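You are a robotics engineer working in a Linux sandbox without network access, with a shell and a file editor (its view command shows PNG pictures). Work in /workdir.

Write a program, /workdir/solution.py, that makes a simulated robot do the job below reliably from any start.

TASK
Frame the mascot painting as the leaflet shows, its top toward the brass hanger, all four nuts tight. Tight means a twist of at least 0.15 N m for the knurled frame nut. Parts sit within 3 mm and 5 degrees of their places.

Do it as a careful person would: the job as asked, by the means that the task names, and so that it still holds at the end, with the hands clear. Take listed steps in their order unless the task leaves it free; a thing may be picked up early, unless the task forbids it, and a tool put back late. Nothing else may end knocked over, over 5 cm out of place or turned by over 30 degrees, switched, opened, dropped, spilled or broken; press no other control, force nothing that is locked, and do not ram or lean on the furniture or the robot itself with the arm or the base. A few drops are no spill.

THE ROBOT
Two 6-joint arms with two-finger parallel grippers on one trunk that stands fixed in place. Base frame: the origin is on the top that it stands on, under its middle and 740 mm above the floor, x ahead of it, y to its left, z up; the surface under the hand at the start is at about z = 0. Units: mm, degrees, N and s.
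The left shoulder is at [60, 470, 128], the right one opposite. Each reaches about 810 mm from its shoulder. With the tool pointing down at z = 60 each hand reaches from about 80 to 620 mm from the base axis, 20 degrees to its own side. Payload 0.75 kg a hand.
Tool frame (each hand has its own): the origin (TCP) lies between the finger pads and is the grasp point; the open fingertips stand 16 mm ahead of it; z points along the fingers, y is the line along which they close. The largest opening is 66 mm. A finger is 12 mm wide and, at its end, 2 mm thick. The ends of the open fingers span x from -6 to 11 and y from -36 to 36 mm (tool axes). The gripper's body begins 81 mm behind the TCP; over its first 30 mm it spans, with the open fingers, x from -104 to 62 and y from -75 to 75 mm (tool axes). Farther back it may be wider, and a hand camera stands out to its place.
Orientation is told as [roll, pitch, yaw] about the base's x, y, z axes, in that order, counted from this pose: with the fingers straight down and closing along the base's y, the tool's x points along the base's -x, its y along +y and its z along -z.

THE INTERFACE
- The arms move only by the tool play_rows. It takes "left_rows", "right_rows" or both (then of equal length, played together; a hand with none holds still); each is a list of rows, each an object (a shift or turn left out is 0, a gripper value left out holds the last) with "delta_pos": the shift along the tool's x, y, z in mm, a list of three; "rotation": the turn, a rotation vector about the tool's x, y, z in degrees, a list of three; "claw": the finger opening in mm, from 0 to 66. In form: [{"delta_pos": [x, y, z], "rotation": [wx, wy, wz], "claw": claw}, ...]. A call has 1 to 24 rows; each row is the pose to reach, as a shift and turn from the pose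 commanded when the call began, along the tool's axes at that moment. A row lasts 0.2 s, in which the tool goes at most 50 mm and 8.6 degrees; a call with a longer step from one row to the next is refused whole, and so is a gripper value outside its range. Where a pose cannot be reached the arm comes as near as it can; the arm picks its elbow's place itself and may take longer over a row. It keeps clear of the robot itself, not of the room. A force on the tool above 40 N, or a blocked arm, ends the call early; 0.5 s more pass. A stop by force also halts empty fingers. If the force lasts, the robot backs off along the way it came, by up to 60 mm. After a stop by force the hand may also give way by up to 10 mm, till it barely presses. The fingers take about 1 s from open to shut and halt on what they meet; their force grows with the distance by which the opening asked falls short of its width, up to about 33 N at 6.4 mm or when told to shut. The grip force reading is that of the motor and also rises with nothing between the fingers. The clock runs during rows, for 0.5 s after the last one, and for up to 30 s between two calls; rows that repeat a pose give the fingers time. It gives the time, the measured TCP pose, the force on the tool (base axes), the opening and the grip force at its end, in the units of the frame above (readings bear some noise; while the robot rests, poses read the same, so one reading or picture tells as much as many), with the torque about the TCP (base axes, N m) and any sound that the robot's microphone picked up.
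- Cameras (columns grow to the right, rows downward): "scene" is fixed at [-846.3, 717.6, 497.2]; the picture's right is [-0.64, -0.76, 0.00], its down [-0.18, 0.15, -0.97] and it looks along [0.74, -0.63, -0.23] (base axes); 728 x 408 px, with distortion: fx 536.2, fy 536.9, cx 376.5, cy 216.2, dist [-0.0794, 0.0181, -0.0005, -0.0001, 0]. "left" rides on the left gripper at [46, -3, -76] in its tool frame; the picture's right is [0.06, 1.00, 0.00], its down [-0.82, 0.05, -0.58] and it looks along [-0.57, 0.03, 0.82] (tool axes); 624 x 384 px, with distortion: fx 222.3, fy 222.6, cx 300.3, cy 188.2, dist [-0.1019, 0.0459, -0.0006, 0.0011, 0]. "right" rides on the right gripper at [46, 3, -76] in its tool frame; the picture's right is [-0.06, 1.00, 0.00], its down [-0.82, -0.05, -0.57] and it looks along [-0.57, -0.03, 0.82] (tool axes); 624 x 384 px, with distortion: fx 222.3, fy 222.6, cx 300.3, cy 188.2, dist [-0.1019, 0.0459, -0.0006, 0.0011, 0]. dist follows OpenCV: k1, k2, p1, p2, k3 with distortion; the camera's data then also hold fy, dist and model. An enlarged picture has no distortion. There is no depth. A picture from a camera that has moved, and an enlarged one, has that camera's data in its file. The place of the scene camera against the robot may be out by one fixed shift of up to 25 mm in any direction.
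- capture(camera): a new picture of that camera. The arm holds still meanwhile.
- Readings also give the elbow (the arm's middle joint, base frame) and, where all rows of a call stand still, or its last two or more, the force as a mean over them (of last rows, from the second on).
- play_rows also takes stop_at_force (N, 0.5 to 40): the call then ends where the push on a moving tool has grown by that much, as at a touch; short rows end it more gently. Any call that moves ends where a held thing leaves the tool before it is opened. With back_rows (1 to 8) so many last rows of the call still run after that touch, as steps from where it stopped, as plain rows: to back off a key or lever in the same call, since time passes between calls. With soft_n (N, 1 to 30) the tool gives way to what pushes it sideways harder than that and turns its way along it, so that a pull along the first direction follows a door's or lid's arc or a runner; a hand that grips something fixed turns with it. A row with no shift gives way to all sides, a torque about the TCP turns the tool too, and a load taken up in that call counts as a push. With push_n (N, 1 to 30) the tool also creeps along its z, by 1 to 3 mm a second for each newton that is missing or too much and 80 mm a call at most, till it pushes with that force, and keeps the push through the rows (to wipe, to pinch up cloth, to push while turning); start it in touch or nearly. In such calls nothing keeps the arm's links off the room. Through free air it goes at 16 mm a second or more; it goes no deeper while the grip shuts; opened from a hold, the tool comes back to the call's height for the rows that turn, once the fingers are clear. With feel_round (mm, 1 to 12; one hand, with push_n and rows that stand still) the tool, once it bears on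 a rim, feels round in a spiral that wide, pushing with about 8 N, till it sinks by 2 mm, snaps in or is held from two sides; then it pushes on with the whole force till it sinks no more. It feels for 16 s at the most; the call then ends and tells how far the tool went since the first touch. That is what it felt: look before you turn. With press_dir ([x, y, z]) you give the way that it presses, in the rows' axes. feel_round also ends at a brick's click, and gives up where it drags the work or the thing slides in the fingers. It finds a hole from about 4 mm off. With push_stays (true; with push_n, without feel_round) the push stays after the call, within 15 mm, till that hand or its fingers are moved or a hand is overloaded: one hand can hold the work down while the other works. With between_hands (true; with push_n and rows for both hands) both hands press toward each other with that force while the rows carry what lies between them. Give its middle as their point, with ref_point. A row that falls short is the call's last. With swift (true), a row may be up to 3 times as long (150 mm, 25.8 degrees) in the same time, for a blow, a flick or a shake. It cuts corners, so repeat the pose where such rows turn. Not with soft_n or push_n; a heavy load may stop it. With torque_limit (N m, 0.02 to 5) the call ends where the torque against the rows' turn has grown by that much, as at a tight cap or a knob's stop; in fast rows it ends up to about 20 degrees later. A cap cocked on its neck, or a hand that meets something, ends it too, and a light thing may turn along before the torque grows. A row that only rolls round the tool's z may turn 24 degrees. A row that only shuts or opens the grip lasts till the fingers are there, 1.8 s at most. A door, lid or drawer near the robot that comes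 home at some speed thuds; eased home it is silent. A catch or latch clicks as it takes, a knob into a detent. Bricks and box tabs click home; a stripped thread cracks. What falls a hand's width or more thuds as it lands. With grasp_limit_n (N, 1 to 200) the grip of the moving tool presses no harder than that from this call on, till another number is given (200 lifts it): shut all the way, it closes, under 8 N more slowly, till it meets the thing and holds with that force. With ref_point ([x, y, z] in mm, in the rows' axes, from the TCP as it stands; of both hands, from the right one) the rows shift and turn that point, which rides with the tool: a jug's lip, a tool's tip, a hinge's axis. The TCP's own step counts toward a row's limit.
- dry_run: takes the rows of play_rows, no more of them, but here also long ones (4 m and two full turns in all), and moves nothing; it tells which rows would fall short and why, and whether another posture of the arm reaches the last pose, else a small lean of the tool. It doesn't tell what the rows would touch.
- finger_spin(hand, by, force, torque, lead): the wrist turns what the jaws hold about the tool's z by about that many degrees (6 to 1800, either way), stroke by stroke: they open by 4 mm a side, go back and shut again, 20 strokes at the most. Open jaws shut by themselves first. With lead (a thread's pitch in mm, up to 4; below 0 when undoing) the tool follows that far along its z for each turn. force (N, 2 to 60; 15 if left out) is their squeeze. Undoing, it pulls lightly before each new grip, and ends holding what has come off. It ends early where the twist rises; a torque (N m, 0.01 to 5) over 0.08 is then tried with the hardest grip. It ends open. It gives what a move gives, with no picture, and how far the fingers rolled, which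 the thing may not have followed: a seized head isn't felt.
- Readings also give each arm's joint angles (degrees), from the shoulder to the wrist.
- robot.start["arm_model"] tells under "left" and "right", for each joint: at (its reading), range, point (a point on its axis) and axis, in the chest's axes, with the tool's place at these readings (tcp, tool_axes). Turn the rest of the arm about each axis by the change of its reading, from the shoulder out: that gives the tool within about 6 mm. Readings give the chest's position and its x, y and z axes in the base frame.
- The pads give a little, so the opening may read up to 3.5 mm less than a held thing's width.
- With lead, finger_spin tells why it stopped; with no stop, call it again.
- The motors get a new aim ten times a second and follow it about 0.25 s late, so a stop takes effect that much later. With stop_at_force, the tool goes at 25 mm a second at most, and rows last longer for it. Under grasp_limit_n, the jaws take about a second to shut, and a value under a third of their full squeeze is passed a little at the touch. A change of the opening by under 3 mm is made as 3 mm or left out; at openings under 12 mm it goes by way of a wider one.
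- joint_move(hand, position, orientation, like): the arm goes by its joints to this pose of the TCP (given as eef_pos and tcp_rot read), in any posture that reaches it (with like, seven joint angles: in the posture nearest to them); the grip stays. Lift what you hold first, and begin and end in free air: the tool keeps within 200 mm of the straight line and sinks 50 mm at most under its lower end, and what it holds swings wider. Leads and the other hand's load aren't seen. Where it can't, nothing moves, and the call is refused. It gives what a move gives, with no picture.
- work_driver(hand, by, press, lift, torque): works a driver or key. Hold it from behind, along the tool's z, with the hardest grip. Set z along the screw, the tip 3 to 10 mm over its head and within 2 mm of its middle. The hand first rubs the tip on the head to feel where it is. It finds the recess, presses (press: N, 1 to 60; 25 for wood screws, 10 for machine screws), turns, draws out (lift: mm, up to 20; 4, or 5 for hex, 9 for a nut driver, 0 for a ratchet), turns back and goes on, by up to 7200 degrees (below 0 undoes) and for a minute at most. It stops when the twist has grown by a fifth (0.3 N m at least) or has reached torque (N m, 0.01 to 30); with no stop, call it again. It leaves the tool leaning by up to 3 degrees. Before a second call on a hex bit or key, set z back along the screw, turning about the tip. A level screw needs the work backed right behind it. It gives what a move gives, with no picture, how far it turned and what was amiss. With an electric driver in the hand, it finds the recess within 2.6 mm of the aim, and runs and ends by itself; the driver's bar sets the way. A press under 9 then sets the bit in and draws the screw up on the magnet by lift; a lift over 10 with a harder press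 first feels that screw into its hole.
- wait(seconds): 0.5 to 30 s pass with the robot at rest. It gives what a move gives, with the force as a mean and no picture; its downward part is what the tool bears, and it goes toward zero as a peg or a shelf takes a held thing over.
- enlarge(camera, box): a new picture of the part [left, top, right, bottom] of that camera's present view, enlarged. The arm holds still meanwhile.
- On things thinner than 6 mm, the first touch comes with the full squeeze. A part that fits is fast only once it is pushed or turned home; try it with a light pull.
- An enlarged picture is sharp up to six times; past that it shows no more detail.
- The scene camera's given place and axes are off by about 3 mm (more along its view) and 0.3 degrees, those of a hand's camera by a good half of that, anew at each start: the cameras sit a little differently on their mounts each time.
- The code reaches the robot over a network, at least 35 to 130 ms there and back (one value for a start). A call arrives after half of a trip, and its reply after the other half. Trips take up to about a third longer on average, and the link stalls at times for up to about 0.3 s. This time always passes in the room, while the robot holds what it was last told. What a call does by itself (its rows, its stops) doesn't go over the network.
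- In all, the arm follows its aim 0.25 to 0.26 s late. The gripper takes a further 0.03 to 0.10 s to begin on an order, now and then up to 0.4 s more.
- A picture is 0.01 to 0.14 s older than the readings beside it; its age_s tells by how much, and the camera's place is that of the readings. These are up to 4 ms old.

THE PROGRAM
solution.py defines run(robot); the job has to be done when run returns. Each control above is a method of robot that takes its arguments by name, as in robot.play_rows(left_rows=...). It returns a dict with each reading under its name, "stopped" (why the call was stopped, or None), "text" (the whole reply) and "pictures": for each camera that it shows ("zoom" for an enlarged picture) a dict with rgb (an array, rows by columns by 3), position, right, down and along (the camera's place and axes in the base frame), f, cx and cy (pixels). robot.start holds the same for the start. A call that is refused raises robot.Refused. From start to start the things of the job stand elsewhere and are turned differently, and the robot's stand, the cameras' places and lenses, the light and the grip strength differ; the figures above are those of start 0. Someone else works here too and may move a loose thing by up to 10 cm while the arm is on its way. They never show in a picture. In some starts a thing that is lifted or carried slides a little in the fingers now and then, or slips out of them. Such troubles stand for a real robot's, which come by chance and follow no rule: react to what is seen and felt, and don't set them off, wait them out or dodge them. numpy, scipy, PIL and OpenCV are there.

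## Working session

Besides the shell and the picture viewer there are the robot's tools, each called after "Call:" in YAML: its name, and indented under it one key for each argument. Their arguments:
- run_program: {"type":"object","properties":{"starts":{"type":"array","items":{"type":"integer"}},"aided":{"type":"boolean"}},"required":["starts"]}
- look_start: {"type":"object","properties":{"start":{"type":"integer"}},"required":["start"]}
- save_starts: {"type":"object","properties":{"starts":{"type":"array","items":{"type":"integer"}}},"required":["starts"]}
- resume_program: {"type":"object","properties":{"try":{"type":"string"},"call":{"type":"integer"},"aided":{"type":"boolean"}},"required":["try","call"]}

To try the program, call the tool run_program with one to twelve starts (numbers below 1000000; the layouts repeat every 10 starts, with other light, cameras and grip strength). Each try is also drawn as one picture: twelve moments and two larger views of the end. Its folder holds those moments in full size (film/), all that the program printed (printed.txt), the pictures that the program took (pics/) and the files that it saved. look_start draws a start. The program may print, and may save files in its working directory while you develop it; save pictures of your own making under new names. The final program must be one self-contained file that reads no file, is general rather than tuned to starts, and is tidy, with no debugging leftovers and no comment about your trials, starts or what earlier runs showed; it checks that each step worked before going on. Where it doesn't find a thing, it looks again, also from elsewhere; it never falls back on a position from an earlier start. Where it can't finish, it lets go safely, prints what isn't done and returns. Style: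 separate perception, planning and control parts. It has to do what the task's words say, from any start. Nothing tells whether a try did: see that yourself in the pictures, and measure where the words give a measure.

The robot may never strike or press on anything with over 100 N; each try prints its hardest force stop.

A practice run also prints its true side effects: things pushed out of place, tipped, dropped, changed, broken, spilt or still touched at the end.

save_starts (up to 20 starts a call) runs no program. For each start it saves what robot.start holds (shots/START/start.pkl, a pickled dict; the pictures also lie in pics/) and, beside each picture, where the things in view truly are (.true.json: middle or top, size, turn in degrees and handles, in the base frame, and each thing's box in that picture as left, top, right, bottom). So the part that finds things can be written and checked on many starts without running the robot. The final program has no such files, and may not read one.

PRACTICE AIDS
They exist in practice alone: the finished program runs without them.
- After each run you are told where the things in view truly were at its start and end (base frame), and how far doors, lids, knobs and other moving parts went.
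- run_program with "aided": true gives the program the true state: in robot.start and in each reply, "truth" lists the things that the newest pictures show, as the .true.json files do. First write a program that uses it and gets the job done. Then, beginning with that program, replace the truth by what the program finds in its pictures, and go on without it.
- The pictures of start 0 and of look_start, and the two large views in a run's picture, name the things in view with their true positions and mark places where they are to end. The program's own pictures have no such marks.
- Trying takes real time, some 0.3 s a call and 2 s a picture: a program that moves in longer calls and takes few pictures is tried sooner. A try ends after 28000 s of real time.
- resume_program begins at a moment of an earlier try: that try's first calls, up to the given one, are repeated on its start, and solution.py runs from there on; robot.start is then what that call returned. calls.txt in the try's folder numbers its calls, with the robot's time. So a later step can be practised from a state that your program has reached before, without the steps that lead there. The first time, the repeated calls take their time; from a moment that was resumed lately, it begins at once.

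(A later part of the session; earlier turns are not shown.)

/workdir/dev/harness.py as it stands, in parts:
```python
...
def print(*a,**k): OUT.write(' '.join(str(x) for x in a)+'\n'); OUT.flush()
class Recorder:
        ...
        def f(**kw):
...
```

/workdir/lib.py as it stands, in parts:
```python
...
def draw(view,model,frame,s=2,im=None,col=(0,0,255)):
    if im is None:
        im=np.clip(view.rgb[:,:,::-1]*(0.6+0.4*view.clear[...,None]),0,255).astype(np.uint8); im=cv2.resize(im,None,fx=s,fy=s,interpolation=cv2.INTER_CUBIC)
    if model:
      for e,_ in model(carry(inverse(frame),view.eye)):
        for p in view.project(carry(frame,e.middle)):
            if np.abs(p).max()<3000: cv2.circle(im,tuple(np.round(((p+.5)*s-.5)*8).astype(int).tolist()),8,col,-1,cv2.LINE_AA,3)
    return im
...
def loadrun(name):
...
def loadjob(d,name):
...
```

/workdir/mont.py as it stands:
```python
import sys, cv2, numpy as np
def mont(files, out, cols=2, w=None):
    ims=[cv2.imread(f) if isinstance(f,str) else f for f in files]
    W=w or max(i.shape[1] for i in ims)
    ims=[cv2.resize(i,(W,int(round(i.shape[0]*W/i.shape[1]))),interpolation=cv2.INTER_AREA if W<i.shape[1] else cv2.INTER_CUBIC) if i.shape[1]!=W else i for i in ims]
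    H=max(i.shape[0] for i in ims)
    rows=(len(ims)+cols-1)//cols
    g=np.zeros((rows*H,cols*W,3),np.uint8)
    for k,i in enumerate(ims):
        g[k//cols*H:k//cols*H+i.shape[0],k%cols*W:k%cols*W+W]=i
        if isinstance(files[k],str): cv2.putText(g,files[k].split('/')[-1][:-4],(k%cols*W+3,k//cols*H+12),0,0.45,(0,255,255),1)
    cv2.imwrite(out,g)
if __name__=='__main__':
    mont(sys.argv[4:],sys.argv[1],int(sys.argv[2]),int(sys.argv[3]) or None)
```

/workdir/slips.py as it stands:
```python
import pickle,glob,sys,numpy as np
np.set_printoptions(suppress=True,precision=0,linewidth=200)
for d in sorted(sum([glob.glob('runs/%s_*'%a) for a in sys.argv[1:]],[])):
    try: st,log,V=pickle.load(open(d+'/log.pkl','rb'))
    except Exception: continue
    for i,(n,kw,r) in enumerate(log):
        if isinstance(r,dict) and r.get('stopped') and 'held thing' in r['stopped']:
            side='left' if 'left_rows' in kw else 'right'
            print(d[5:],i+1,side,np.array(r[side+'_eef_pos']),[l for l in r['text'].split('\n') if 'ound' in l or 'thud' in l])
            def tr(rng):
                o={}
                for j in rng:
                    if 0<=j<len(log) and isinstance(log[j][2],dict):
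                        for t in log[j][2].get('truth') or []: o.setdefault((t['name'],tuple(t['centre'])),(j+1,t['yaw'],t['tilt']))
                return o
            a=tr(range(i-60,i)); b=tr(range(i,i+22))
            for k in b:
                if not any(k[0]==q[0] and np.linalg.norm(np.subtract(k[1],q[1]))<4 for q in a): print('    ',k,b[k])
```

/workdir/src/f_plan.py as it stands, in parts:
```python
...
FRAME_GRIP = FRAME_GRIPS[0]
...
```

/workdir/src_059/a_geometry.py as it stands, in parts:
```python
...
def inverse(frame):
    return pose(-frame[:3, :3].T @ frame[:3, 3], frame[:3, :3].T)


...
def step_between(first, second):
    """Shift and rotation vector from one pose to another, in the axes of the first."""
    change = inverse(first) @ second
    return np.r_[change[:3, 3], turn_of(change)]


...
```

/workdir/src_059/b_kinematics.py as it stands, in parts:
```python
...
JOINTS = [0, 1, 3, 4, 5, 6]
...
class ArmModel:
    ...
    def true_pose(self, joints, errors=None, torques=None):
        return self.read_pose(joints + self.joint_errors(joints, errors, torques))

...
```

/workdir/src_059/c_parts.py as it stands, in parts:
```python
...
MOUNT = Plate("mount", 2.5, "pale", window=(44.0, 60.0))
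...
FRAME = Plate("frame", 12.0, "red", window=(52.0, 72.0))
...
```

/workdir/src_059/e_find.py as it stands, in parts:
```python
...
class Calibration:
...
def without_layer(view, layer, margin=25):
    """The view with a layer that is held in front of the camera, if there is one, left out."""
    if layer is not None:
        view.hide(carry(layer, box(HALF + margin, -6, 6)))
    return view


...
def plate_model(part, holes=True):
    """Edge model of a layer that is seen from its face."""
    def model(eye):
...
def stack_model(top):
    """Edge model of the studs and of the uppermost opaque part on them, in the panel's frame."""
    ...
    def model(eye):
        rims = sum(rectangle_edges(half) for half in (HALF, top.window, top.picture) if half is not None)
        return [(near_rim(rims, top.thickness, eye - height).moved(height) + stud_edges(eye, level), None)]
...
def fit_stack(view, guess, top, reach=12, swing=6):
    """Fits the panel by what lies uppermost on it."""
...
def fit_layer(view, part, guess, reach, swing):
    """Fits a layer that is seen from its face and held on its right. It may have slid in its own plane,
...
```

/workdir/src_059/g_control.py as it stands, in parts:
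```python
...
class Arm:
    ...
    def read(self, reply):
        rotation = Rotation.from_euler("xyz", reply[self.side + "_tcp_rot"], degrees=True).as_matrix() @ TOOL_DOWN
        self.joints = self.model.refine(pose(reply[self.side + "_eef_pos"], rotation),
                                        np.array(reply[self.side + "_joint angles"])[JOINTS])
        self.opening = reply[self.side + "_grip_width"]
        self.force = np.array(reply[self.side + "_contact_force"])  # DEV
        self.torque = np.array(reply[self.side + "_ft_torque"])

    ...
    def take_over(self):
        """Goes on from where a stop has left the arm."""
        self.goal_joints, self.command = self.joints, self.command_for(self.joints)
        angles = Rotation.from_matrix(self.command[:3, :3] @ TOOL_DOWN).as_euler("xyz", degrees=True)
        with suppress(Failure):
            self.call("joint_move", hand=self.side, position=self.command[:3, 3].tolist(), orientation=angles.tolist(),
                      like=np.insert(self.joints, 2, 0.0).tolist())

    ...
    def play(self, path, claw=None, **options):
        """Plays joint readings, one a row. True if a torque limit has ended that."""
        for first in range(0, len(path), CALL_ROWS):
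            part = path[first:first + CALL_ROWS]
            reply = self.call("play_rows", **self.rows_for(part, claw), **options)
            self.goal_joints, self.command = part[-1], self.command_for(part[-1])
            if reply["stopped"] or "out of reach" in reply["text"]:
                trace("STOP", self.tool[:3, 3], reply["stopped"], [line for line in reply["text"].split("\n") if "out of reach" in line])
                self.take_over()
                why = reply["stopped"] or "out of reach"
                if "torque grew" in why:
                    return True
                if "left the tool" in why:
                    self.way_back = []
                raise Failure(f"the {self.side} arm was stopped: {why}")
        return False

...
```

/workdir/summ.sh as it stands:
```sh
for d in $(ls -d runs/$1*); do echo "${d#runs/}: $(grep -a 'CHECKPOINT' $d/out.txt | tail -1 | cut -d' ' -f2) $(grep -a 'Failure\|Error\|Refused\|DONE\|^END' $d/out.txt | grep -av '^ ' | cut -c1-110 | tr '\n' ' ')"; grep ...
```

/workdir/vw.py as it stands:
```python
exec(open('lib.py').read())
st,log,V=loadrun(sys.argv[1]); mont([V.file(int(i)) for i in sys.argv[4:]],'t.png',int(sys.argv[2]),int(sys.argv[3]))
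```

Call:
run_program:
  starts: [146,147,149,150,151,152,153,154,155,156,158,159]
  aided: true

```text
start 146: the program ran to its end; ended at 1363 s after 868 calls; force stops 0; side effects: none; picture: runs/059_start146/film.png
truly, at the start (base frame, mm): mascot painting middle [107.0, 195.0, 86.0], turned -30.0 degrees; cream window mount middle [155.0, 278.0, 86.0], turned -30.0 degrees; clear acrylic pane middle [131.0, 236.0, 86.0], turned -30.0 degrees; red picture frame middle [271.0, -334.0, 6.0], turned -97.0 degrees; knurled frame nut middle [67.0, -172.0, 7.0], turned -116.0 degrees; knurled frame nut middle [130.0, -314.0, 7.0], turned -96.0 degrees; knurled frame nut middle [137.0, -374.0, 7.0], turned -61.0 degrees; leaflet middle [403.0, 65.0, 133.0], turned -86.0 degrees; frame back panel middle [174.0, -50.0, 61.0], turned -90.0 degrees; slotted sheet stand middle [130.0, 235.0, 13.0], turned -120.0 degrees
truly, at the end (base frame, mm): mascot painting middle [158.0, -51.0, 53.0], turned -90.0 degrees; cream window mount middle [158.0, -51.0, 56.0], turned -90.0 degrees; clear acrylic pane middle [158.0, -51.0, 59.0], turned -90.0 degrees; red picture frame middle [160.0, -49.0, 66.0], turned -90.0 degrees; knurled frame nut middle [93.0, 36.0, 79.0], turned 84.0 degrees; knurled frame nut middle [225.0, 36.0, 79.0], turned 51.0 degrees; knurled frame nut middle [93.0, -136.0, 79.0], turned 107.0 degrees; knurled frame nut middle [225.0, -136.0, 79.0], turned 6.0 degrees; slotted sheet stand middle [132.0, 238.0, 13.0], turned -120.0 degrees; frame back panel middle [173.0, -50.0, 61.0], turned -90.0 degrees; leaflet middle [403.0, 65.0, 133.0], turned -86.0 degrees

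start 147: the program ran to its end; ended at 1389 s after 863 calls; force stops 0; side effects: none; picture: runs/059_start147/film.png
truly, at the start (base frame, mm): mascot painting middle [160.0, 207.0, 86.0], turned 31.0 degrees; cream window mount middle [111.0, 290.0, 86.0], turned 31.0 degrees; clear acrylic pane middle [136.0, 248.0, 86.0], turned 31.0 degrees; red picture frame middle [206.0, -265.0, 6.0], turned -93.0 degrees; knurled frame nut middle [34.0, -114.0, 7.0], turned -63.0 degrees; knurled frame nut middle [80.0, -226.0, 7.0], turned -93.0 degrees; knurled frame nut middle [87.0, -295.0, 7.0], turned -60.0 degrees; knurled frame nut middle [-8.0, -341.0, 7.0], turned -111.0 degrees; leaflet middle [435.0, -65.0, 133.0], turned -84.0 degrees; frame back panel middle [174.0, -50.0, 61.0], turned -90.0 degrees; slotted sheet stand middle [136.0, 247.0, 13.0], turned -59.0 degrees
truly, at the end (base frame, mm): mascot painting middle [161.0, -51.0, 53.0], turned -90.0 degrees; cream window mount middle [161.0, -51.0, 56.0], turned -90.0 degrees; clear acrylic pane middle [161.0, -50.0, 59.0], turned -90.0 degrees; red picture frame middle [161.0, -50.0, 66.0], turned -90.0 degrees; knurled frame nut middle [96.0, 37.0, 79.0], turned 78.0 degrees; knurled frame nut middle [227.0, -136.0, 79.0], turned 94.0 degrees; knurled frame nut middle [95.0, -135.0, 79.0], turned 150.0 degrees; knurled frame nut middle [228.0, 36.0, 79.0], turned 50.0 degrees; slotted sheet stand middle [136.0, 248.0, 13.0], turned -59.0 degrees; frame back panel middle [175.0, -50.0, 61.0], turned -90.0 degrees; leaflet middle [435.0, -65.0, 133.0], turned -84.0 degrees

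start 149: the program ran to its end; ended at 1341 s after 858 calls; force stops 0; side effects: none; picture: runs/059_start149/film.png
truly, at the start (base frame, mm): mascot painting middle [189.0, 135.0, 86.0], turned -19.0 degrees; cream window mount middle [221.0, 226.0, 86.0], turned -19.0 degrees; clear acrylic pane middle [205.0, 180.0, 86.0], turned -19.0 degrees; red picture frame middle [193.0, -262.0, 6.0], turned -73.0 degrees; knurled frame nut middle [-20.0, -219.0, 7.0], turned -76.0 degrees; knurled frame nut middle [-6.0, -345.0, 7.0], turned -96.0 degrees; knurled frame nut middle [45.0, -305.0, 7.0], turned -74.0 degrees; frame back panel middle [174.0, -50.0, 61.0], turned -90.0 degrees; leaflet middle [494.0, -48.0, 133.0], turned -92.0 degrees; slotted sheet stand middle [204.0, 179.0, 13.0], turned -109.0 degrees
truly, at the end (base frame, mm): mascot painting middle [159.0, -50.0, 53.0], turned -90.0 degrees; cream window mount middle [159.0, -50.0, 56.0], turned -90.0 degrees; clear acrylic pane middle [159.0, -50.0, 59.0], turned -90.0 degrees; red picture frame middle [160.0, -50.0, 66.0], turned -90.0 degrees; knurled frame nut middle [94.0, -136.0, 79.0], turned 148.0 degrees; knurled frame nut middle [226.0, 36.0, 79.0], turned 144.0 degrees; knurled frame nut middle [226.0, -136.0, 79.0], turned -13.0 degrees; knurled frame nut middle [94.0, 36.0, 79.0], turned 22.0 degrees; slotted sheet stand middle [204.0, 179.0, 13.0], turned -109.0 degrees; frame back panel middle [174.0, -50.0, 61.0], turned -90.0 degrees

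start 150: the program ran to its end; ended at 1761 s after 1152 calls; force stops 0; side effects: none; picture: runs/059_start150/film.png
truly, at the start (base frame, mm): mascot painting middle [204.0, 187.0, 86.0], turned -6.0 degrees; cream window mount middle [214.0, 283.0, 86.0], turned -6.0 degrees; clear acrylic pane middle [209.0, 235.0, 86.0], turned -6.0 degrees; red picture frame middle [196.0, -274.0, 6.0], turned -99.0 degrees; knurled frame nut middle [46.0, -143.0, 7.0], turned -96.0 degrees; knurled frame nut middle [39.0, -243.0, 7.0], turned -65.0 degrees; knurled frame nut middle [43.0, -319.0, 7.0], turned -82.0 degrees; knurled frame nut middle [-24.0, -274.0, 7.0], turned -81.0 degrees; leaflet middle [425.0, -130.0, 133.0], turned -85.0 degrees; frame back panel middle [174.0, -50.0, 61.0], turned -90.0 degrees; slotted sheet stand middle [209.0, 233.0, 13.0], turned -96.0 degrees
truly, at the end (base frame, mm): mascot painting middle [160.0, -51.0, 53.0], turned -90.0 degrees; cream window mount middle [160.0, -51.0, 56.0], turned -90.0 degrees; clear acrylic pane middle [160.0, -51.0, 59.0], turned -90.0 degrees; red picture frame middle [159.0, -50.0, 66.0], turned -90.0 degrees; knurled frame nut middle [94.0, 36.0, 79.0], turned 41.0 degrees; knurled frame nut middle [226.0, -136.0, 79.0], turned 142.0 degrees; knurled frame nut middle [94.0, -136.0, 79.0], turned 66.0 degrees; knurled frame nut middle [226.0, 36.0, 79.0], turned -109.0 degrees; slotted sheet stand middle [209.0, 234.0, 13.0], turned -96.0 degrees; frame back panel middle [174.0, -50.0, 61.0], turned -90.0 degrees; leaflet middle [425.0, -130.0, 133.0], turned -85.0 degrees

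start 151: the program ran to its end; ended at 1522 s after 940 calls; force stops 0; side effects: none; picture: runs/059_start151/film.png
truly, at the start (base frame, mm): mascot painting middle [158.0, 199.0, 86.0], turned 6.0 degrees; cream window mount middle [148.0, 294.0, 86.0], turned 6.0 degrees; clear acrylic pane middle [153.0, 246.0, 86.0], turned 6.0 degrees; red picture frame middle [226.0, -225.0, 6.0], turned -84.0 degrees; knurled frame nut middle [50.0, -55.0, 7.0], turned -91.0 degrees; knurled frame nut middle [82.0, -130.0, 7.0], turned -73.0 degrees; knurled frame nut middle [-6.0, -217.0, 7.0], turned -60.0 degrees; knurled frame nut middle [17.0, -325.0, 7.0], turned -55.0 degrees; slotted sheet stand middle [153.0, 245.0, 13.0], turned -84.0 degrees; frame back panel middle [174.0, 50.0, 61.0], turned -90.0 degrees
truly, at the end (base frame, mm): mascot painting middle [160.0, 50.0, 53.0], turned -91.0 degrees; cream window mount middle [160.0, 50.0, 56.0], turned -91.0 degrees; clear acrylic pane middle [160.0, 49.0, 59.0], turned -90.0 degrees; red picture frame middle [160.0, 49.0, 66.0], turned -90.0 degrees; knurled frame nut middle [226.0, -37.0, 79.0], turned -14.0 degrees; knurled frame nut middle [94.0, -36.0, 79.0], turned 49.0 degrees; knurled frame nut middle [95.0, 136.0, 79.0], turned 92.0 degrees; knurled frame nut middle [227.0, 135.0, 79.0], turned 16.0 degrees; slotted sheet stand middle [153.0, 248.0, 13.0], turned -84.0 degrees; frame back panel middle [174.0, 49.0, 61.0], turned -90.0 degrees

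start 152: the program ran to its end; ended at 1456 s after 879 calls; force stops 0; side effects: none; picture: runs/059_start152/film.png
truly, at the start (base frame, mm): mascot painting middle [177.0, 158.0, 86.0], turned 13.0 degrees; cream window mount middle [155.0, 252.0, 86.0], turned 13.0 degrees; clear acrylic pane middle [166.0, 205.0, 86.0], turned 13.0 degrees; red picture frame middle [195.0, -246.0, 6.0], turned -82.0 degrees; knurled frame nut middle [-4.0, -157.0, 7.0], turned -123.0 degrees; knurled frame nut middle [62.0, -271.0, 7.0], turned -107.0 degrees; knurled frame nut middle [-3.0, -218.0, 7.0], turned -82.0 degrees; knurled frame nut middle [74.0, -351.0, 7.0], turned -85.0 degrees; leaflet middle [468.0, -86.0, 133.0], turned -101.0 degrees; frame back panel middle [174.0, -50.0, 61.0], turned -90.0 degrees; slotted sheet stand middle [166.0, 203.0, 13.0], turned -77.0 degrees
truly, at the end (base frame, mm): mascot painting middle [161.0, -51.0, 53.0], turned -90.0 degrees; cream window mount middle [161.0, -51.0, 56.0], turned -90.0 degrees; clear acrylic pane middle [161.0, -51.0, 59.0], turned -90.0 degrees; red picture frame middle [161.0, -50.0, 66.0], turned -90.0 degrees; knurled frame nut middle [228.0, -136.0, 79.0], turned 99.0 degrees; knurled frame nut middle [96.0, -136.0, 79.0], turned 111.0 degrees; knurled frame nut middle [227.0, 36.0, 79.0], turned 153.0 degrees; knurled frame nut middle [95.0, 36.0, 79.0], turned -97.0 degrees; slotted sheet stand middle [165.0, 208.0, 13.0], turned -77.0 degrees; frame back panel middle [175.0, -50.0, 61.0], turned -90.0 degrees

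start 153: the program ran to its end; ended at 1339 s after 861 calls; force stops 0; side effects: none; picture: runs/059_start153/film.png
truly, at the start (base frame, mm): mascot painting middle [212.0, 262.0, 86.0], turned 25.0 degrees; cream window mount middle [171.0, 349.0, 86.0], turned 25.0 degrees; clear acrylic pane middle [191.0, 306.0, 86.0], turned 25.0 degrees; red picture frame middle [189.0, -243.0, 6.0], turned -87.0 degrees; knurled frame nut middle [71.0, -100.0, 7.0], turned -61.0 degrees; knurled frame nut middle [40.0, -156.0, 7.0], turned -55.0 degrees; knurled frame nut middle [7.0, -242.0, 7.0], turned -106.0 degrees; knurled frame nut middle [63.0, -269.0, 7.0], turned -107.0 degrees; slotted sheet stand middle [192.0, 304.0, 13.0], turned -65.0 degrees; frame back panel middle [174.0, 50.0, 61.0], turned -90.0 degrees; leaflet middle [480.0, 4.0, 133.0], turned -83.0 degrees
truly, at the end (base frame, mm): mascot painting middle [160.0, 49.0, 53.0], turned -90.0 degrees; cream window mount middle [160.0, 49.0, 56.0], turned -90.0 degrees; clear acrylic pane middle [160.0, 50.0, 59.0], turned -90.0 degrees; red picture frame middle [160.0, 49.0, 66.0], turned -90.0 degrees; knurled frame nut middle [94.0, -36.0, 79.0], turned -8.0 degrees; knurled frame nut middle [226.0, -36.0, 79.0], turned 117.0 degrees; knurled frame nut middle [94.0, 136.0, 79.0], turned 44.0 degrees; knurled frame nut middle [226.0, 136.0, 79.0], turned 64.0 degrees; slotted sheet stand middle [191.0, 306.0, 13.0], turned -65.0 degrees; frame back panel middle [174.0, 50.0, 61.0], turned -90.0 degrees

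start 154: the program ran to its end; ended at 1444 s after 862 calls; force stops 0; side effects: none; picture: runs/059_start154/film.png
truly, at the start (base frame, mm): mascot painting middle [177.0, 211.0, 86.0], turned -9.0 degrees; cream window mount middle [193.0, 306.0, 86.0], turned -9.0 degrees; clear acrylic pane middle [185.0, 259.0, 86.0], turned -9.0 degrees; red picture frame middle [215.0, -186.0, 6.0], turned -70.0 degrees; knurled frame nut middle [76.0, -179.0, 7.0], turned -96.0 degrees; knurled frame nut middle [-2.0, -222.0, 7.0], turned -123.0 degrees; knurled frame nut middle [133.0, -340.0, 7.0], turned -87.0 degrees; frame back panel middle [174.0, 50.0, 61.0], turned -90.0 degrees; leaflet middle [452.0, 186.0, 133.0], turned -76.0 degrees; slotted sheet stand middle [185.0, 257.0, 13.0], turned -99.0 degrees
truly, at the end (base frame, mm): mascot painting middle [160.0, 50.0, 53.0], turned -90.0 degrees; cream window mount middle [160.0, 50.0, 56.0], turned -90.0 degrees; clear acrylic pane middle [160.0, 50.0, 59.0], turned -90.0 degrees; red picture frame middle [161.0, 51.0, 66.0], turned -90.0 degrees; knurled frame nut middle [227.0, 136.0, 79.0], turned 59.0 degrees; knurled frame nut middle [95.0, 137.0, 79.0], turned 32.0 degrees; knurled frame nut middle [226.0, -36.0, 79.0], turned 97.0 degrees; knurled frame nut middle [94.0, -35.0, 79.0], turned -36.0 degrees; slotted sheet stand middle [185.0, 259.0, 13.0], turned -99.0 degrees; frame back panel middle [175.0, 51.0, 61.0], turned -90.0 degrees; leaflet middle [452.0, 186.0, 133.0], turned -76.0 degrees

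start 155: the program ran to its end; ended at 1197 s after 872 calls; force stops 0; side effects: none; picture: runs/059_start155/film.png
truly, at the start (base frame, mm): mascot painting middle [230.0, 214.0, 86.0], turned 17.0 degrees; cream window mount middle [202.0, 306.0, 86.0], turned 17.0 degrees; clear acrylic pane middle [216.0, 260.0, 86.0], turned 17.0 degrees; red picture frame middle [214.0, -181.0, 6.0], turned -77.0 degrees; knurled frame nut middle [74.0, -52.0, 7.0], turned -125.0 degrees; knurled frame nut middle [-31.0, -121.0, 7.0], turned -102.0 degrees; knurled frame nut middle [19.0, -174.0, 7.0], turned -125.0 degrees; knurled frame nut middle [45.0, -287.0, 7.0], turned -55.0 degrees; slotted sheet stand middle [217.0, 258.0, 13.0], turned -73.0 degrees; leaflet middle [475.0, 42.0, 133.0], turned -96.0 degrees; frame back panel middle [174.0, 50.0, 61.0], turned -90.0 degrees
truly, at the end (base frame, mm): mascot painting middle [235.0, 44.0, 52.0], turned -76.0 degrees; cream window mount middle [236.0, 44.0, 54.0], turned -76.0 degrees; clear acrylic pane middle [236.0, 46.0, 57.0], turned -76.0 degrees; red picture frame middle [239.0, 46.0, 64.0], turned -76.0 degrees; knurled frame nut middle [205.0, -55.0, 91.0], turned 11.0 degrees; knurled frame nut middle [-31.0, -121.0, 7.0], turned -102.0 degrees; knurled frame nut middle [19.0, -174.0, 7.0], turned -125.0 degrees; knurled frame nut middle [283.0, 145.0, 62.0], turned 172.0 degrees; slotted sheet stand middle [216.0, 261.0, 13.0], turned -74.0 degrees; frame back panel middle [249.0, 48.0, 54.0], turned -76.0 degrees

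start 156: the program ran to its end; ended at 1366 s after 861 calls; force stops 0; side effects: none; picture: runs/059_start156/film.png
truly, at the start (base frame, mm): mascot painting middle [107.0, 195.0, 86.0], turned -30.0 degrees; cream window mount middle [155.0, 278.0, 86.0], turned -30.0 degrees; clear acrylic pane middle [131.0, 236.0, 86.0], turned -30.0 degrees; red picture frame middle [271.0, -334.0, 6.0], turned -97.0 degrees; knurled frame nut middle [67.0, -172.0, 7.0], turned -116.0 degrees; knurled frame nut middle [130.0, -314.0, 7.0], turned -96.0 degrees; knurled frame nut middle [137.0, -374.0, 7.0], turned -61.0 degrees; leaflet middle [403.0, 65.0, 133.0], turned -86.0 degrees; frame back panel middle [174.0, -50.0, 61.0], turned -90.0 degrees; slotted sheet stand middle [130.0, 235.0, 13.0], turned -120.0 degrees
truly, at the end (base frame, mm): mascot painting middle [160.0, -51.0, 53.0], turned -90.0 degrees; cream window mount middle [160.0, -51.0, 56.0], turned -90.0 degrees; clear acrylic pane middle [160.0, -51.0, 59.0], turned -90.0 degrees; red picture frame middle [160.0, -51.0, 66.0], turned -90.0 degrees; knurled frame nut middle [227.0, -137.0, 79.0], turned 139.0 degrees; knurled frame nut middle [227.0, 35.0, 79.0], turned 62.0 degrees; knurled frame nut middle [95.0, -137.0, 79.0], turned 100.0 degrees; knurled frame nut middle [95.0, 35.0, 79.0], turned -50.0 degrees; slotted sheet stand middle [132.0, 238.0, 13.0], turned -121.0 degrees; frame back panel middle [175.0, -51.0, 61.0], turned -90.0 degrees; leaflet middle [403.0, 65.0, 133.0], turned -86.0 degrees

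start 158: the program ran to its end; ended at 1623 s after 1123 calls; force stops 0; side effects: none; picture: runs/059_start158/film.png
truly, at the start (base frame, mm): mascot painting middle [129.0, 222.0, 86.0], turned 5.0 degrees; cream window mount middle [121.0, 318.0, 86.0], turned 5.0 degrees; clear acrylic pane middle [125.0, 270.0, 86.0], turned 5.0 degrees; red picture frame middle [205.0, -176.0, 6.0], turned -87.0 degrees; knurled frame nut middle [76.0, -33.0, 7.0], turned -95.0 degrees; knurled frame nut middle [28.0, -83.0, 7.0], turned -82.0 degrees; knurled frame nut middle [13.0, -257.0, 7.0], turned -64.0 degrees; knurled frame nut middle [-7.0, -307.0, 7.0], turned -80.0 degrees; slotted sheet stand middle [125.0, 268.0, 13.0], turned -85.0 degrees; frame back panel middle [174.0, 50.0, 61.0], turned -90.0 degrees
truly, at the end (base frame, mm): mascot painting middle [158.0, 49.0, 53.0], turned -90.0 degrees; cream window mount middle [158.0, 49.0, 56.0], turned -90.0 degrees; clear acrylic pane middle [159.0, 49.0, 59.0], turned -90.0 degrees; red picture frame middle [159.0, 50.0, 66.0], turned -90.0 degrees; knurled frame nut middle [92.0, 135.0, 79.0], turned -69.0 degrees; knurled frame nut middle [93.0, -37.0, 79.0], turned -5.0 degrees; knurled frame nut middle [224.0, 136.0, 79.0], turned 82.0 degrees; knurled frame nut middle [225.0, -36.0, 79.0], turned 169.0 degrees; slotted sheet stand middle [124.0, 274.0, 13.0], turned -86.0 degrees; frame back panel middle [173.0, 50.0, 61.0], turned -90.0 degrees

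start 159: the program ran to its end; ended at 616 s after 364 calls; force stops 0; side effects: none; picture: runs/059_start159/film.png
truly, at the start (base frame, mm): mascot painting middle [189.0, 135.0, 86.0], turned -19.0 degrees; cream window mount middle [221.0, 226.0, 86.0], turned -19.0 degrees; clear acrylic pane middle [205.0, 180.0, 86.0], turned -19.0 degrees; red picture frame middle [193.0, -262.0, 6.0], turned -73.0 degrees; knurled frame nut middle [21.0, -136.0, 7.0], turned -84.0 degrees; knurled frame nut middle [-20.0, -219.0, 7.0], turned -76.0 degrees; knurled frame nut middle [-6.0, -345.0, 7.0], turned -96.0 degrees; knurled frame nut middle [45.0, -305.0, 7.0], turned -74.0 degrees; frame back panel middle [174.0, -50.0, 61.0], turned -90.0 degrees; leaflet middle [494.0, -48.0, 133.0], turned -92.0 degrees; slotted sheet stand middle [204.0, 179.0, 13.0], turned -109.0 degrees
truly, at the end (base frame, mm): mascot painting middle [161.0, -52.0, 54.0], turned -90.0 degrees; cream window mount middle [161.0, -53.0, 56.0], turned -90.0 degrees; clear acrylic pane middle [161.0, -53.0, 59.0], turned -90.0 degrees; red picture frame middle [197.0, -278.0, 6.0], turned -77.0 degrees; knurled frame nut middle [21.0, -136.0, 7.0], turned -84.0 degrees; knurled frame nut middle [-20.0, -219.0, 7.0], turned -76.0 degrees; knurled frame nut middle [-6.0, -345.0, 7.0], turned -96.0 degrees; knurled frame nut middle [45.0, -305.0, 7.0], turned -74.0 degrees; slotted sheet stand middle [207.0, 185.0, 13.0], turned -108.0 degrees; frame back panel middle [175.0, -51.0, 61.0], turned -90.0 degrees
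```

```bash
cd /workdir; sh summ.sh 059 | grep -v "tight4 DONE.*xxx" | sed 's/ calls.*//'; python3 slips.py 059; echo == 159; awk '/CHECKPOINT pane/{f=1} f' runs/059_start159/out.txt | tr -s ' ' | sed 's/\.0\b//g' | cut -c1-140 | head -8;  grep -a "shift frame" runs/059_start1[45]9/out.txt; echo == 155; awk '/CHECKPOINT tight1/{f=1} f' runs/059_start155/out.txt | grep -av "^nut\|^at nut\|^resting" | tr -s ' ' | sed 's/\.0\b//g' | cut -c1-150 | head -34
```

```text
059_start146: tight4 DONE END t 1362.8
      1 lay_frame the back panel isn't where it was
      1 lay_frame the frame isn't where it was
059_start147: tight4 DONE END t 1389.0
      1 fasten the nut isn't where it should be
059_start149: tight4 DONE END t 1341.1
      1 clear_lane the frame isn't where it was
059_start150: tight4 DONE END t 1760.8
      1 fasten the right arm was stopped: the held thing left the tool; the commanded pose is now the measured one
      1 fasten the nut isn't where it should be
059_start151: tight4 DONE END t 1522.3
      2 fetch_sheet the stand isn't where it was
      1 fasten the right arm was stopped: the held thing left the tool; the commanded pose is now the measured one
059_start152: tight4 DONE END t 1455.9
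      1 clear_lane the frame isn't where it was
059_start153: tight4 DONE END t 1338.8
059_start154: tight4 DONE END t 1443.7
059_start155: tight1 <run_path>.Failure: the back panel is out of sight END t 1197.2
      1 fasten the fingers missed the nut
      1 fasten the nut isn't where it should be
      2 fasten the fingers missed the nut
      5 fasten the back panel is out of sight
059_start156: tight4 DONE END t 1365.6
      1 lay_frame the back panel isn't where it was
059_start158: tight4 DONE END t 1623.0
059_start159: pane <run_path>.Failure: the frame isn't where it should be END t 616.1
      5 lay_frame the frame isn't where it should be
059_start150 722 right [ 222. -132.   87.] []
     ('mascot painting', (169.0, -68.0, 53.0)) (722, -95.0, 0)
     ('cream window mount', (169.0, -68.0, 56.0)) (722, -95.0, 0)
     ('clear acrylic pane', (170.0, -68.0, 59.0)) (722, -95.0, 0)
     ('red picture frame', (169.0, -67.0, 66.0)) (722, -95.0, 0)
     ('knurled frame nut', (111.0, 25.0, 79.0)) (722, 36.0, 0)
     ('knurled frame nut', (228.0, -158.0, 79.0)) (722, 139.0, 0)
     ('frame back panel', (184.0, -68.0, 61.0)) (722, -95.0, 0)
     ('mascot painting', (170.0, -68.0, 53.0)) (741, -95.0, 0)
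     ('cream window mount', (170.0, -68.0, 56.0)) (741, -95.0, 0)
     ('knurled frame nut', (112.0, 24.0, 79.0)) (741, 36.0, 0)
     ('knurled frame nut', (228.0, -159.0, 79.0)) (741, 139.0, 0)
     ('frame back panel', (184.0, -69.0, 61.0)) (741, -95.0, 0)
059_start151 454 right [  65. -114.  111.] []
== 159
CHECKPOINT pane call 210 t 345.1 views 62
shift frame [ 194.37 -263.35] 16.86 [ 0. -86.] [ 202.37 -279.35] 10
frame 65 0.72 [-1.05 -1.09 0.64 0.01 -0.02 0.15]
frame 66 0.97 [ 0.77 1.51 -0. 0.52 0.24 -0.09]
at frame r t362 p [ 216.4 -346.6 17.1] dp [-2.6 -1.2 -0.5] dq [ 0.12 0.3 -0.15 0.09 0.94 -0.28] F [ 0.1 0.5 -2.4] M [ 0.02 -0.05 0.01] w 46
frame 70 0.76 [-0.52 -0.34 -0.27 0.08 0.2 0.17]
frame 71 0.93 [-0.14 1.14 0.91 0.47 0.23 0.08]
at frame r t385 p [ 214.6 -364.6 17.1] dp [-1.9 -0.4 -0.5] dq [ 0.23 0.2 -0.04 0. 0.47 -0.01] F [ 0. 0.8 -1.7] M [-0.01 -0.04 0.02] w 46
runs/059_start149/out.txt:shift frame [ 193.03 -263.67] 17.24 [  0. -86.] [ 281.03 -271.67] 0.0
runs/059_start149/out.txt:shift frame [ 239.63 -315.86] 19.54 [  0. -86.] [ 247.63 -339.86] 19.54
runs/059_start159/out.txt:shift frame [ 194.37 -263.35] 16.86 [  0. -86.] [ 202.37 -279.35] 10.0
== 155
CHECKPOINT tight1 call 559 t 815.8 views 152
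locate 153 0.81 0.82 [-0.97 0.57 -0.52] [ 0.37 -0.96 0.4 -0.01 -0.05 0.59] [178.2 44.91] [([173, 49, 61], -90)]
on stack [0] [] [[94, -37, 79]]
pick right [ 44.53 -289.57 6.53] [-0. -0. 1.] 170 0 0
RETRY fasten the nut isn't where it should be
locate 160 0.86 0.82 [-0.02 0.4 0.15] [-0.19 -0.95 0.45 -0.07 -0.12 -0.2 ] [178.03 44.56] [([173, 49, 61], -90)]
on stack [0] [] [[94, -37, 79]]
pick right [ 135.71 -331.1 6.52] [-0. 0. 1.] -130 0 0
rest right [-0. -0. 1.] [ 0. 0. -1.]
pick left [148.94 35.13 66. ] [-0. -0. 1.] 180 0 0
locate 170 0.85 0.85 [ 2.01 -0.69 0.34] [-1.28 2.77 0.93 0.56 0.11 -0.19] [178.86 46.92] [([173, 49, 61], -90)]
in hand 172 0.81 [ 1.13 -0.99 12.89] [ 0.01 -0. -1. ]
stud 171 0.87 0.95 [-0.92 -1.43 -1.84]
dab [0. 4.5 0. ] [0.34 4.84 0.09] [-0.7 1.4 3.6]
dab [0. 0. 0.] [ 0.67 0.08 -0.15] [-0.6 2.9 7.3]
dab [0. 0. 0.] [ 1.37 -0.14 -0.08] [-1.7 2.1 3.9]
dab [1.3 0.75 0. ] [ 1.83 0.58 -0.03] [-1.6 1.8 5.2]
dab [-1.3 0.75 0. ] [-0.73 0.59 0.02] [-0.7 1.2 2.9]
dab [-0. -1.5 0. ] [-0.63 -1.93 2.67] [-2. 4.2 2.6]
first turn -0.77
stroke 0 5.08 38 [ 0.09 1.36 11.91] [([225, 136, 84], -123)] [([174, 50, 61], -90)]
stroke 0 4.55 159 [ 1.37 -1.98 8.44] [([225, 135, 84], -65)] [([173, 49, 61], -90)]
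STOP [229.96 130.09 91.91] stopped in row 13 (left hand): the torque grew by the amount asked; the commanded pose is now the measured one []
stroke 1 4.24 98 [-1.05 3.36 8.83] [([226, 136, 83], 83)] [([175, 50, 61], -90)]
NO PROOF 0.15 [-0.08 -0.07 -0.03 -0.02 -0.03 0.02 -0.06 -0.06]
stroke 0 4.21 -112 [-4.42 4.97 8.68] [([231, 133, 83], 69)] [([177, 48, 61], -91)]
STOP [239.51 125.8 91.99] stopped in row 5 (left hand): the torque grew by the amount asked; the commanded pose is now the measured one []
stroke 1 3.61 -28 [0.39 1.32 9.31] [([233, 132, 83], -22)] [([178, 48, 61], -92)]
NO PROOF 0.09 [0.04 0.03 0.06 0.06 0.1 0.05 0.07 0.11 0.06 0.11 0.08 0.1 0.11 0.1 0.06 0.05 0.09 0.11 0.1 0.12 0.16 0.13 0.11 0.1 0.07 0.14 0.21 0.15 
stroke 0 3.26 -56 [0.84 5.02 9.87] [([234, 129, 82], -105)] [([178, 46, 61], -92)]
STOP [243.26 122.96 91.76] stopped in row 7 (left hand): the torque grew by the amount asked; the commanded pose is now the measured one []
stroke 1 2.65 14 [-6.19 1.4 10.15] [([241, 130, 82], 116)] [([175, 54, 61], -100)]
RETRY fasten the fingers missed the nut
locate 181 0.82 0.83 [61.06 7.09 17.1 ] [-0.45 -0.8 0.99 -0.08 0.18 -0.11] [240.14 51.38] [([235, 61, 61], -73)]
```

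```bash
cd /workdir && cat > calls.py <<'E'
exec(open('lib.py').read())
np.set_printoptions(precision=1)
st,log,V=loadrun(sys.argv[1]); job=loadjob(V.dir,'cal')
a,b=V.meta[int(sys.argv[2])]['call'],V.meta[int(sys.argv[3])]['call']; s=V.meta[int(sys.argv[2])]['side']; M=getattr(job,s).model
for i in range(a-1,b):
    n,kw,r=log[i]
    if n not in('play_rows','joint_move'): print(i+1,n); continue
    q=np.array(r[s+'_joint angles'])[JOINTS]; T=M.true_pose(q)
    if T[2,3]>200: break
    nut=min([t['centre'] for t in r['truth'] if 'nut' in t['name']] or [[0,0,0]],key=lambda c:np.linalg.norm(c-T[:3,3]))
    print(*[str(x).replace('  ',' ') for x in (i+1,n[0],len(kw.get(s+'_rows',[])),T[:3,3],round(q[5]),'nut',np.array(nut).astype(int),'F',np.round(r[s+'_contact_force']).astype(int),r[s+'_ft_torque'][2],r[s+'_grip_width'],(r['stopped'] or '')[28:50])])
E
python3 calls.py 059_start155 173 180 | awk '!($3==1 && $2=="p" && p==1 && ++c%8) {print} {p=($3==1)}'; python3 vw.py 059_start155 4 300 173 174 175 176 177 178 179 181
```

```text
668 enlarge
669 p 8 [233.2 128.8 95.7] 141 nut [225 136 84] F [-1 3 0] -0.06 41.6 
670 p 4 [234.9 126.8 92. ] 142 nut [225 136 84] F [1 1 0] -0.06 41.6 
671 p 3 [234.8 126.9 91.9] 142 nut [225 136 84] F [ 2 -4 2] 0.04 41.6 
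672 p 3 [233.6 127.1 91.9] 142 nut [225 136 84] F [0 0 0] -0.01 41.6 
673 p 3 [232.2 127.7 92.1] 142 nut [225 136 84] F [0 2 0] -0.01 41.6 
674 p 1 [232.7 127.4 91.6] 143 nut [226 135 84] F [ 1 -1 2] -0.05 19.2 
675 p 14 [233. 128.1 91.6] -159 nut [225 135 84] F [0 1 0] 0.18 19.2 
676 p 1 [232. 127.1 92.3] -160 nut [225 135 84] F [ 1 -1 -1] 0.04 42.3 
677 enlarge
678 p 14 [229.4 125.7 92.3] 140 nut [232 129 84] F [-1 -1 0] -0.07 42.3 
679 p 3 [229.1 126.4 92. ] 141 nut [232 129 84] F [ 1 -3 0] -0.06 42.3 
680 p 3 [229.1 126.4 92. ] 141 nut [232 129 84] F [ 1 -2 0] -0.05 42.3 
681 p 3 [229.2 126.2 92.2] 141 nut [232 129 84] F [ 1 -4 2] -0.01 42.3 
682 p 3 [229.4 127.3 91.7] 141 nut [232 129 84] F [ 0 -4 2] 0.01 42.3 
683 p 3 [229.4 127.5 91.9] 141 nut [232 129 84] F [ 1 -4 2] -0.03 42.3 
684 p 1 [233. 129.7 91.9] 141 nut [226 133 84] F [ 2 -3 1] 0.0 20.3 
685 p 14 [229.8 130.6 92.1] -108 nut [226 137 83] F [ 0 -1 0] -0.13 19.9 ): the torque grew by 
686 j 0 [229.8 130.6 92.1] -108 nut [226 137 83] F [ 0 -4 3] -0.07 19.9 
687 p 1 [230.9 132.9 92.3] -108 nut [226 136 83] F [ 0 -2 3] -0.04 41.6 
688 enlarge
689 p 11 [231.8 132.9 92.3] 142 nut [227 136 83] F [ 2 -1 1] -0.08 42.0 
690 p 3 [231.6 133.3 91.7] 142 nut [227 136 83] F [ 1 -3 5] -0.04 42.0 
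691 p 3 [231.8 133.  91.7] 142 nut [227 136 83] F [-1 -1 5] -0.06 42.0 
692 p 3 [231.8 133.  91.7] 142 nut [227 136 83] F [-2 3 4] -0.06 42.0 
693 p 3 [231.8 133.  91.7] 142 nut [227 136 83] F [-2 1 5] -0.08 42.0 
694 p 1 [231.9 132.7 91.7] 140 nut [227 136 83] F [-2 0 4] 0.08 42.0 
702 p 1 [233.6 132.3 92. ] 122 nut [226 137 83] F [-2 1 3] 0.13 19.6 
708 enlarge
709 p 1 [234.1 132.  91.8] 112 nut [231 133 83] F [-1 1 3] 0.05 41.6 
710 p 4 [238.4 127.5 92.4] 112 nut [231 133 83] F [-4 4 4] -0.01 40.9 
711 p 1 [239.5 126.8 91.9] 112 nut [232 132 83] F [-1 0 3] -0.04 19.2 
712 p 12 [239.5 125.9 91.9] 18 nut [232 132 83] F [0 0 0] -0.21 19.2 : the torque grew by t
713 j 0 [239.5 125.9 91.9] 18 nut [232 132 83] F [ 0 -2 4] -0.1 19.2 
714 p 1 [240.5 126.1 91.9] 18 nut [233 132 83] F [ 1 -1 2] -0.01 42.3 
715 enlarge
716 p 6 [242.8 127.8 91.9] 146 nut [233 132 83] F [1 0 1] -0.07 42.3 
717 p 3 [242.9 128.3 91.9] 148 nut [233 132 83] F [0 2 4] 0.03 42.3 
718 p 3 [242.9 128.3 91.9] 148 nut [233 132 83] F [ 0 -1 8] 0.0 42.7 
719 p 3 [243. 128.7 91.9] 148 nut [233 132 83] F [0 0 5] -0.02 42.3 
720 p 3 [242.4 128.4 91.9] 148 nut [233 132 83] F [ 1 -1 6] 0.02 42.3 
721 p 3 [242.4 128.4 91.9] 148 nut [233 132 83] F [ 2 -1 7] 0.0 42.3 
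722 p 1 [242.5 127.6 91.9] 145 nut [233 132 83] F [ 2 -1 4] 0.11 42.3 
725 p 1 [240.8 127.2 91.9] 138 nut [232 132 83] F [0 1 5] 0.09 42.3 
733 p 1 [240.4 127.1 91.7] 120 nut [233 132 83] F [0 0 4] 0.16 20.6 
741 p 1 [240.7 126.6 92.2] 100 nut [233 132 83] F [-1 3 5] 0.15 20.6 
749 p 1 [240.8 126.3 91.8] 80 nut [233 132 82] F [-2 3 4] 0.2 20.6 
757 p 1 [241. 126.  92.1] 61 nut [233 132 82] F [-4 4 6] 0.26 20.6 
761 enlarge
762 p 3 [234.9 120.2 92.4] 114 nut [234 130 82] F [-2 0 5] -0.1 41.6 
763 p 3 [235.4 120.1 92. ] 116 nut [234 130 82] F [-4 2 5] -0.06 41.3 
764 p 3 [235.2 120.4 92. ] 116 nut [234 130 82] F [-4 2 6] -0.06 40.9 
765 p 3 [235.4 119.9 91.8] 116 nut [234 130 82] F [-6 2 5] 0.03 40.9 
766 p 3 [237.4 119.8 91.8] 116 nut [234 130 82] F [-4 -2 7] -0.02 42.0 
767 p 3 [237.6 120.2 91.8] 116 nut [235 130 82] F [-6 0 7] -0.01 41.6 
768 p 1 [243.3 123.8 91.6] 116 nut [236 129 82] F [-2 -1 9] -0.06 19.2 
769 p 12 [243.4 123.2 92.1] -24 nut [236 129 82] F [ 1 -1 0] -0.19 19.2 : the torque grew by t
770 j 0 [243.4 123.2 92.1] -24 nut [236 129 82] F [-4 2 5] -0.12 19.2 
771 p 1 [241.3 122.3 91.9] -24 nut [241 130 82] F [-6 1 7] -0.02 41.6 
772 enlarge
773 p 9 [248.6 126.  91.9] 165 nut [261 155 82] F [-1 1 8] -0.29 42.3 
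774 p 4 [254. 125.5 87.6] 166 nut [265 155 78] F [ 1 -4 1] -0.06 42.3 
775 p 3 [253.8 125.8 87.6] 166 nut [265 156 78] F [ 2 -4 -1] 0.0 42.3 
776 p 3 [251.5 125.8 88.5] 166 nut [264 156 79] F [ 4 -4 3] -0.02 42.3 
777 p 3 [250.4 125.7 89.4] 166 nut [264 156 80] F [ 2 -4 2] 0.06 42.3 
778 p 3 [248.3 125.4 90. ] 166 nut [263 156 80] F [ 4 -3 2] -0.09 42.3 
779 p 1 [247.7 125.1 90. ] 164 nut [263 156 80] F [ 2 -3 -1] 0.15 42.3 
784 p 1 [247.6 124.7 91.2] 156 nut [261 158 81] F [ 2 -3 2] 0.06 30.1 
785 p 9 [247.5 126.2 186.9] 156 nut [259 158 82] F [ 0 -1 0] -0.02 30.1 
```

View /workdir/t.png

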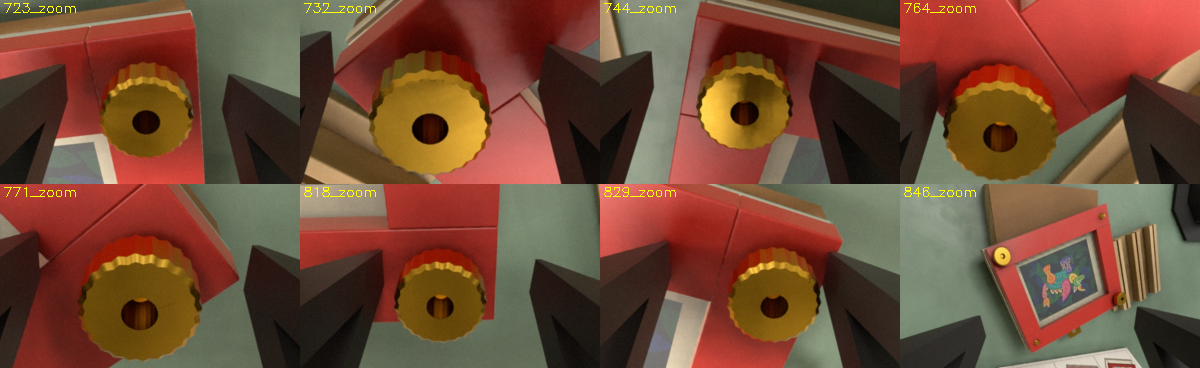

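```bash
cd /workdir && for s in 159 146 156; do awk '/CHECKPOINT pane/{f=1} /CHECKPOINT framed/{f=0} f' runs/059_start$s/out.txt | grep -a "^layer\|^stack\|^RETRY" | tr -s ' ' | sed 's/\.0\b//g' | cut -c1-130 | head -5; echo; done; python3 - <<'E'
import re
L=open('/workdir/runs/059_start150/out.txt').read().split('\n')
i=[k for k,l in enumerate(L) if 'held thing' in l][0]
print('\n'.join(l[:130] for l in L[i-9:i+1] if not l.startswith('nut')))
print([l[:8] for l in L[i-5:i+1]])
E
```

```text
layer 74 0.35 [ 6.53 1.49 2.24 -0.44 -2.19 0.04] [[5.1, -46.5, 46.5], [3.3, -45.3, 41.7]]
RETRY lay_frame the frame isn't where it should be
layer 82 0.37 [ 5.39 0.62 -1.35 -0.31 -0.85 -0.21] [[4.1, -46.5, 45], [3.5, -46.1, 38.3]]
RETRY lay_frame the frame isn't where it should be
layer 90 0.37 [ 4.9 1.34 -0.61 -0.13 -0.02 -0.15] [[4.9, -45.6, 46.4], [4, -45.1, 38.7]]

layer 67 0.87 [ 2.38 -0.92 1.46 0.42 -0.49 0.1 ] [[1.1, -46.3, 47.7], [1.1, -46.3, 44.3]]
stack 68 0.56 [ 0.61 2.89 1.96 0.06 0.12 -0.08] studs 0.38 [ 0.12 0.01 -0.15]
RETRY lay_frame the back panel isn't where it was
RETRY lay_frame the frame isn't where it was
layer 82 0.9 [ 1.02 -0.83 0.57 0.33 -0.33 -0.08] [[-0.1, -46.2, 46.7], [-0.7, -45.8, 41.8]]

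layer 67 0.92 [ 0.94 -0.67 -0. 0. -0.21 0.02] [[1.4, -45.3, 47.1], [1.4, -45.3, 41.3]]
stack 68 0.59 [ 0.37 2.46 1.81 -0.08 0.19 -0.05] studs 0.34 [ 0.51 -0.17 0.02]
RETRY lay_frame the back panel isn't where it was
layer 77 0.9 [ 0.85 -0.5 0.15 0.21 -0.22 -0.02] [[0.6, -44.8, 45.7], [-0.2, -44.3, 40.7]]
stack 78 0.78 [-0.2 -0.13 2.33 -0.5 0.34 -0.07] studs 0.81 [ 0.26 0.1 -0.09]

stroke 0 5.19 159 [-0.85 -0.63  6.44] [([228.0, -138.0, 83.0], 74.0)] [([177.0, -52.0, 61.0], -91.0)]
stroke 0 4.67 159 [0.08 1.96 6.52] [([227.0, -140.0, 82.0], 143.0)] [([176.0, -53.0, 61.0], -91.0)]
stroke 0 3.47 159 [-1.11  1.63  8.17] [([227.0, -141.0, 81.0], -159.0)] [([177.0, -54.0, 61.0], -91.0)]
stroke 0 2.98 159 [-0.65  0.8   8.46] [([226.0, -140.0, 80.0], -99.0)] [([176.0, -53.0, 61.0], -91.0)]
stroke 0 1.85 159 [-0.06  2.4   9.34] [([226.0, -141.0, 79.0], -32.0)] [([176.0, -53.0, 61.0], -91.0)]
STOP [ 216.06 -141.9    91.  ] stopped in row 24 (right hand): the held thing left the tool; the commanded pose is now the measure
['stroke 0', 'nut 174 ', 'stroke 0', 'nut 175 ', 'stroke 0', 'STOP [ 2']
```

```bash
cd /workdir && python3 calls.py 059_start150 174 176 | tail -13; cat > t3.py <<'E'
exec(open('lib.py').read())
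def toolat(job,log,call,s='right'):
    for n,kw,r in log[:call][::-1]:
        if n=='play_rows': return getattr(job,s).model.true_pose(np.array(r[s+'_joint angles'])[JOINTS])
ims=[]
st,log,V=loadrun('059_start159'); job=loadjob(V.dir,'pane')
g=toolat(job,log,V.meta[74]['call'])@inverse(FRAME_GRIP); v=V[74]; f=fit_layer(v,FRAME,g,30,16); print(f.quality,step_between(g,f.frame))
ims.append(draw(v,plate_model(FRAME),f.frame,1,col=(255,255,0)))
st,log,V=loadrun('059_start156'); job=loadjob(V.dir,'pane')
g=toolat(job,log,V.meta[68]['call'])@inverse(FRAME_GRIP)
v=without_layer(V[68],g,3); f=fit_stack(v,job.panel,MOUNT); print(f.quality,step_between(job.panel,f.frame))
ims.append(draw(v,stack_model(MOUNT),f.frame,1,col=(255,0,0)))
cv2.imwrite('t.png',np.hstack([cv2.resize(i,(624,384)) for i in ims]))
E
python3 t3.py
```

```text
713 p 3 [ 217.8 -139.9  90.6] -141 nut [ 226 -140  80] F [-1 -2 -1] -0.08 41.9 
714 p 1 [ 218.6 -139.5  90.6] -141 nut [ 226 -139  80] F [0 3 0] -0.11 19.8 
715 p 14 [ 216.9 -138.9  90.8] 158 nut [ 226 -141  79] F [0 0 0] 0.11 19.4 
716 p 1 [ 217.5 -138.4  90.8] 159 nut [ 226 -141  79] F [1 3 0] 0.06 41.6 
717 enlarge
718 p 14 [ 217.6 -140.3  90.8] -141 nut [ 226 -141  79] F [-1 0 -1] -0.12 41.6 
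719 p 3 [ 216.2 -140.9  90.8] -141 nut [ 226 -141  79] F [1 2 0] -0.01 41.6 
720 p 1 [ 216.1 -141.2  90.8] -141 nut [ 226 -140  79] F [ 0 -1 0] 0.0 20.5 
721 p 24 [ 217.9 -138.9  90.4] 2 nut [ 227 -138  79] F [-4 -4 0] 0.18 20.5 
722 p 24 [ 215.8 -141.8  90.9] 144 nut [ 228 -158  79] F [-2 0 -1] -0.08 0.0 d): the held thing lef
723 j 0 [ 215.8 -141.8  90.9] 144 nut [ 228 -158  79] F [0 0 0] -0.06 0.0 
724 p 1 [ 215.8 -141.8  90.9] 144 nut [ 228 -158  79] F [-1 0 -1] 0.02 30.1 
725 p 9 [ 215.1 -141.5 189.1] 144 nut [ 228 -158  79] F [-2 -1 -1] -0.04 30.1 
0.3770491803278688 [ 9.63 -1.81 -3.06 -1.41 -1.04 -0.42]
0.5882352941176471 [-1.13  1.24 -0.9  -0.19  0.06 -0.56]
```

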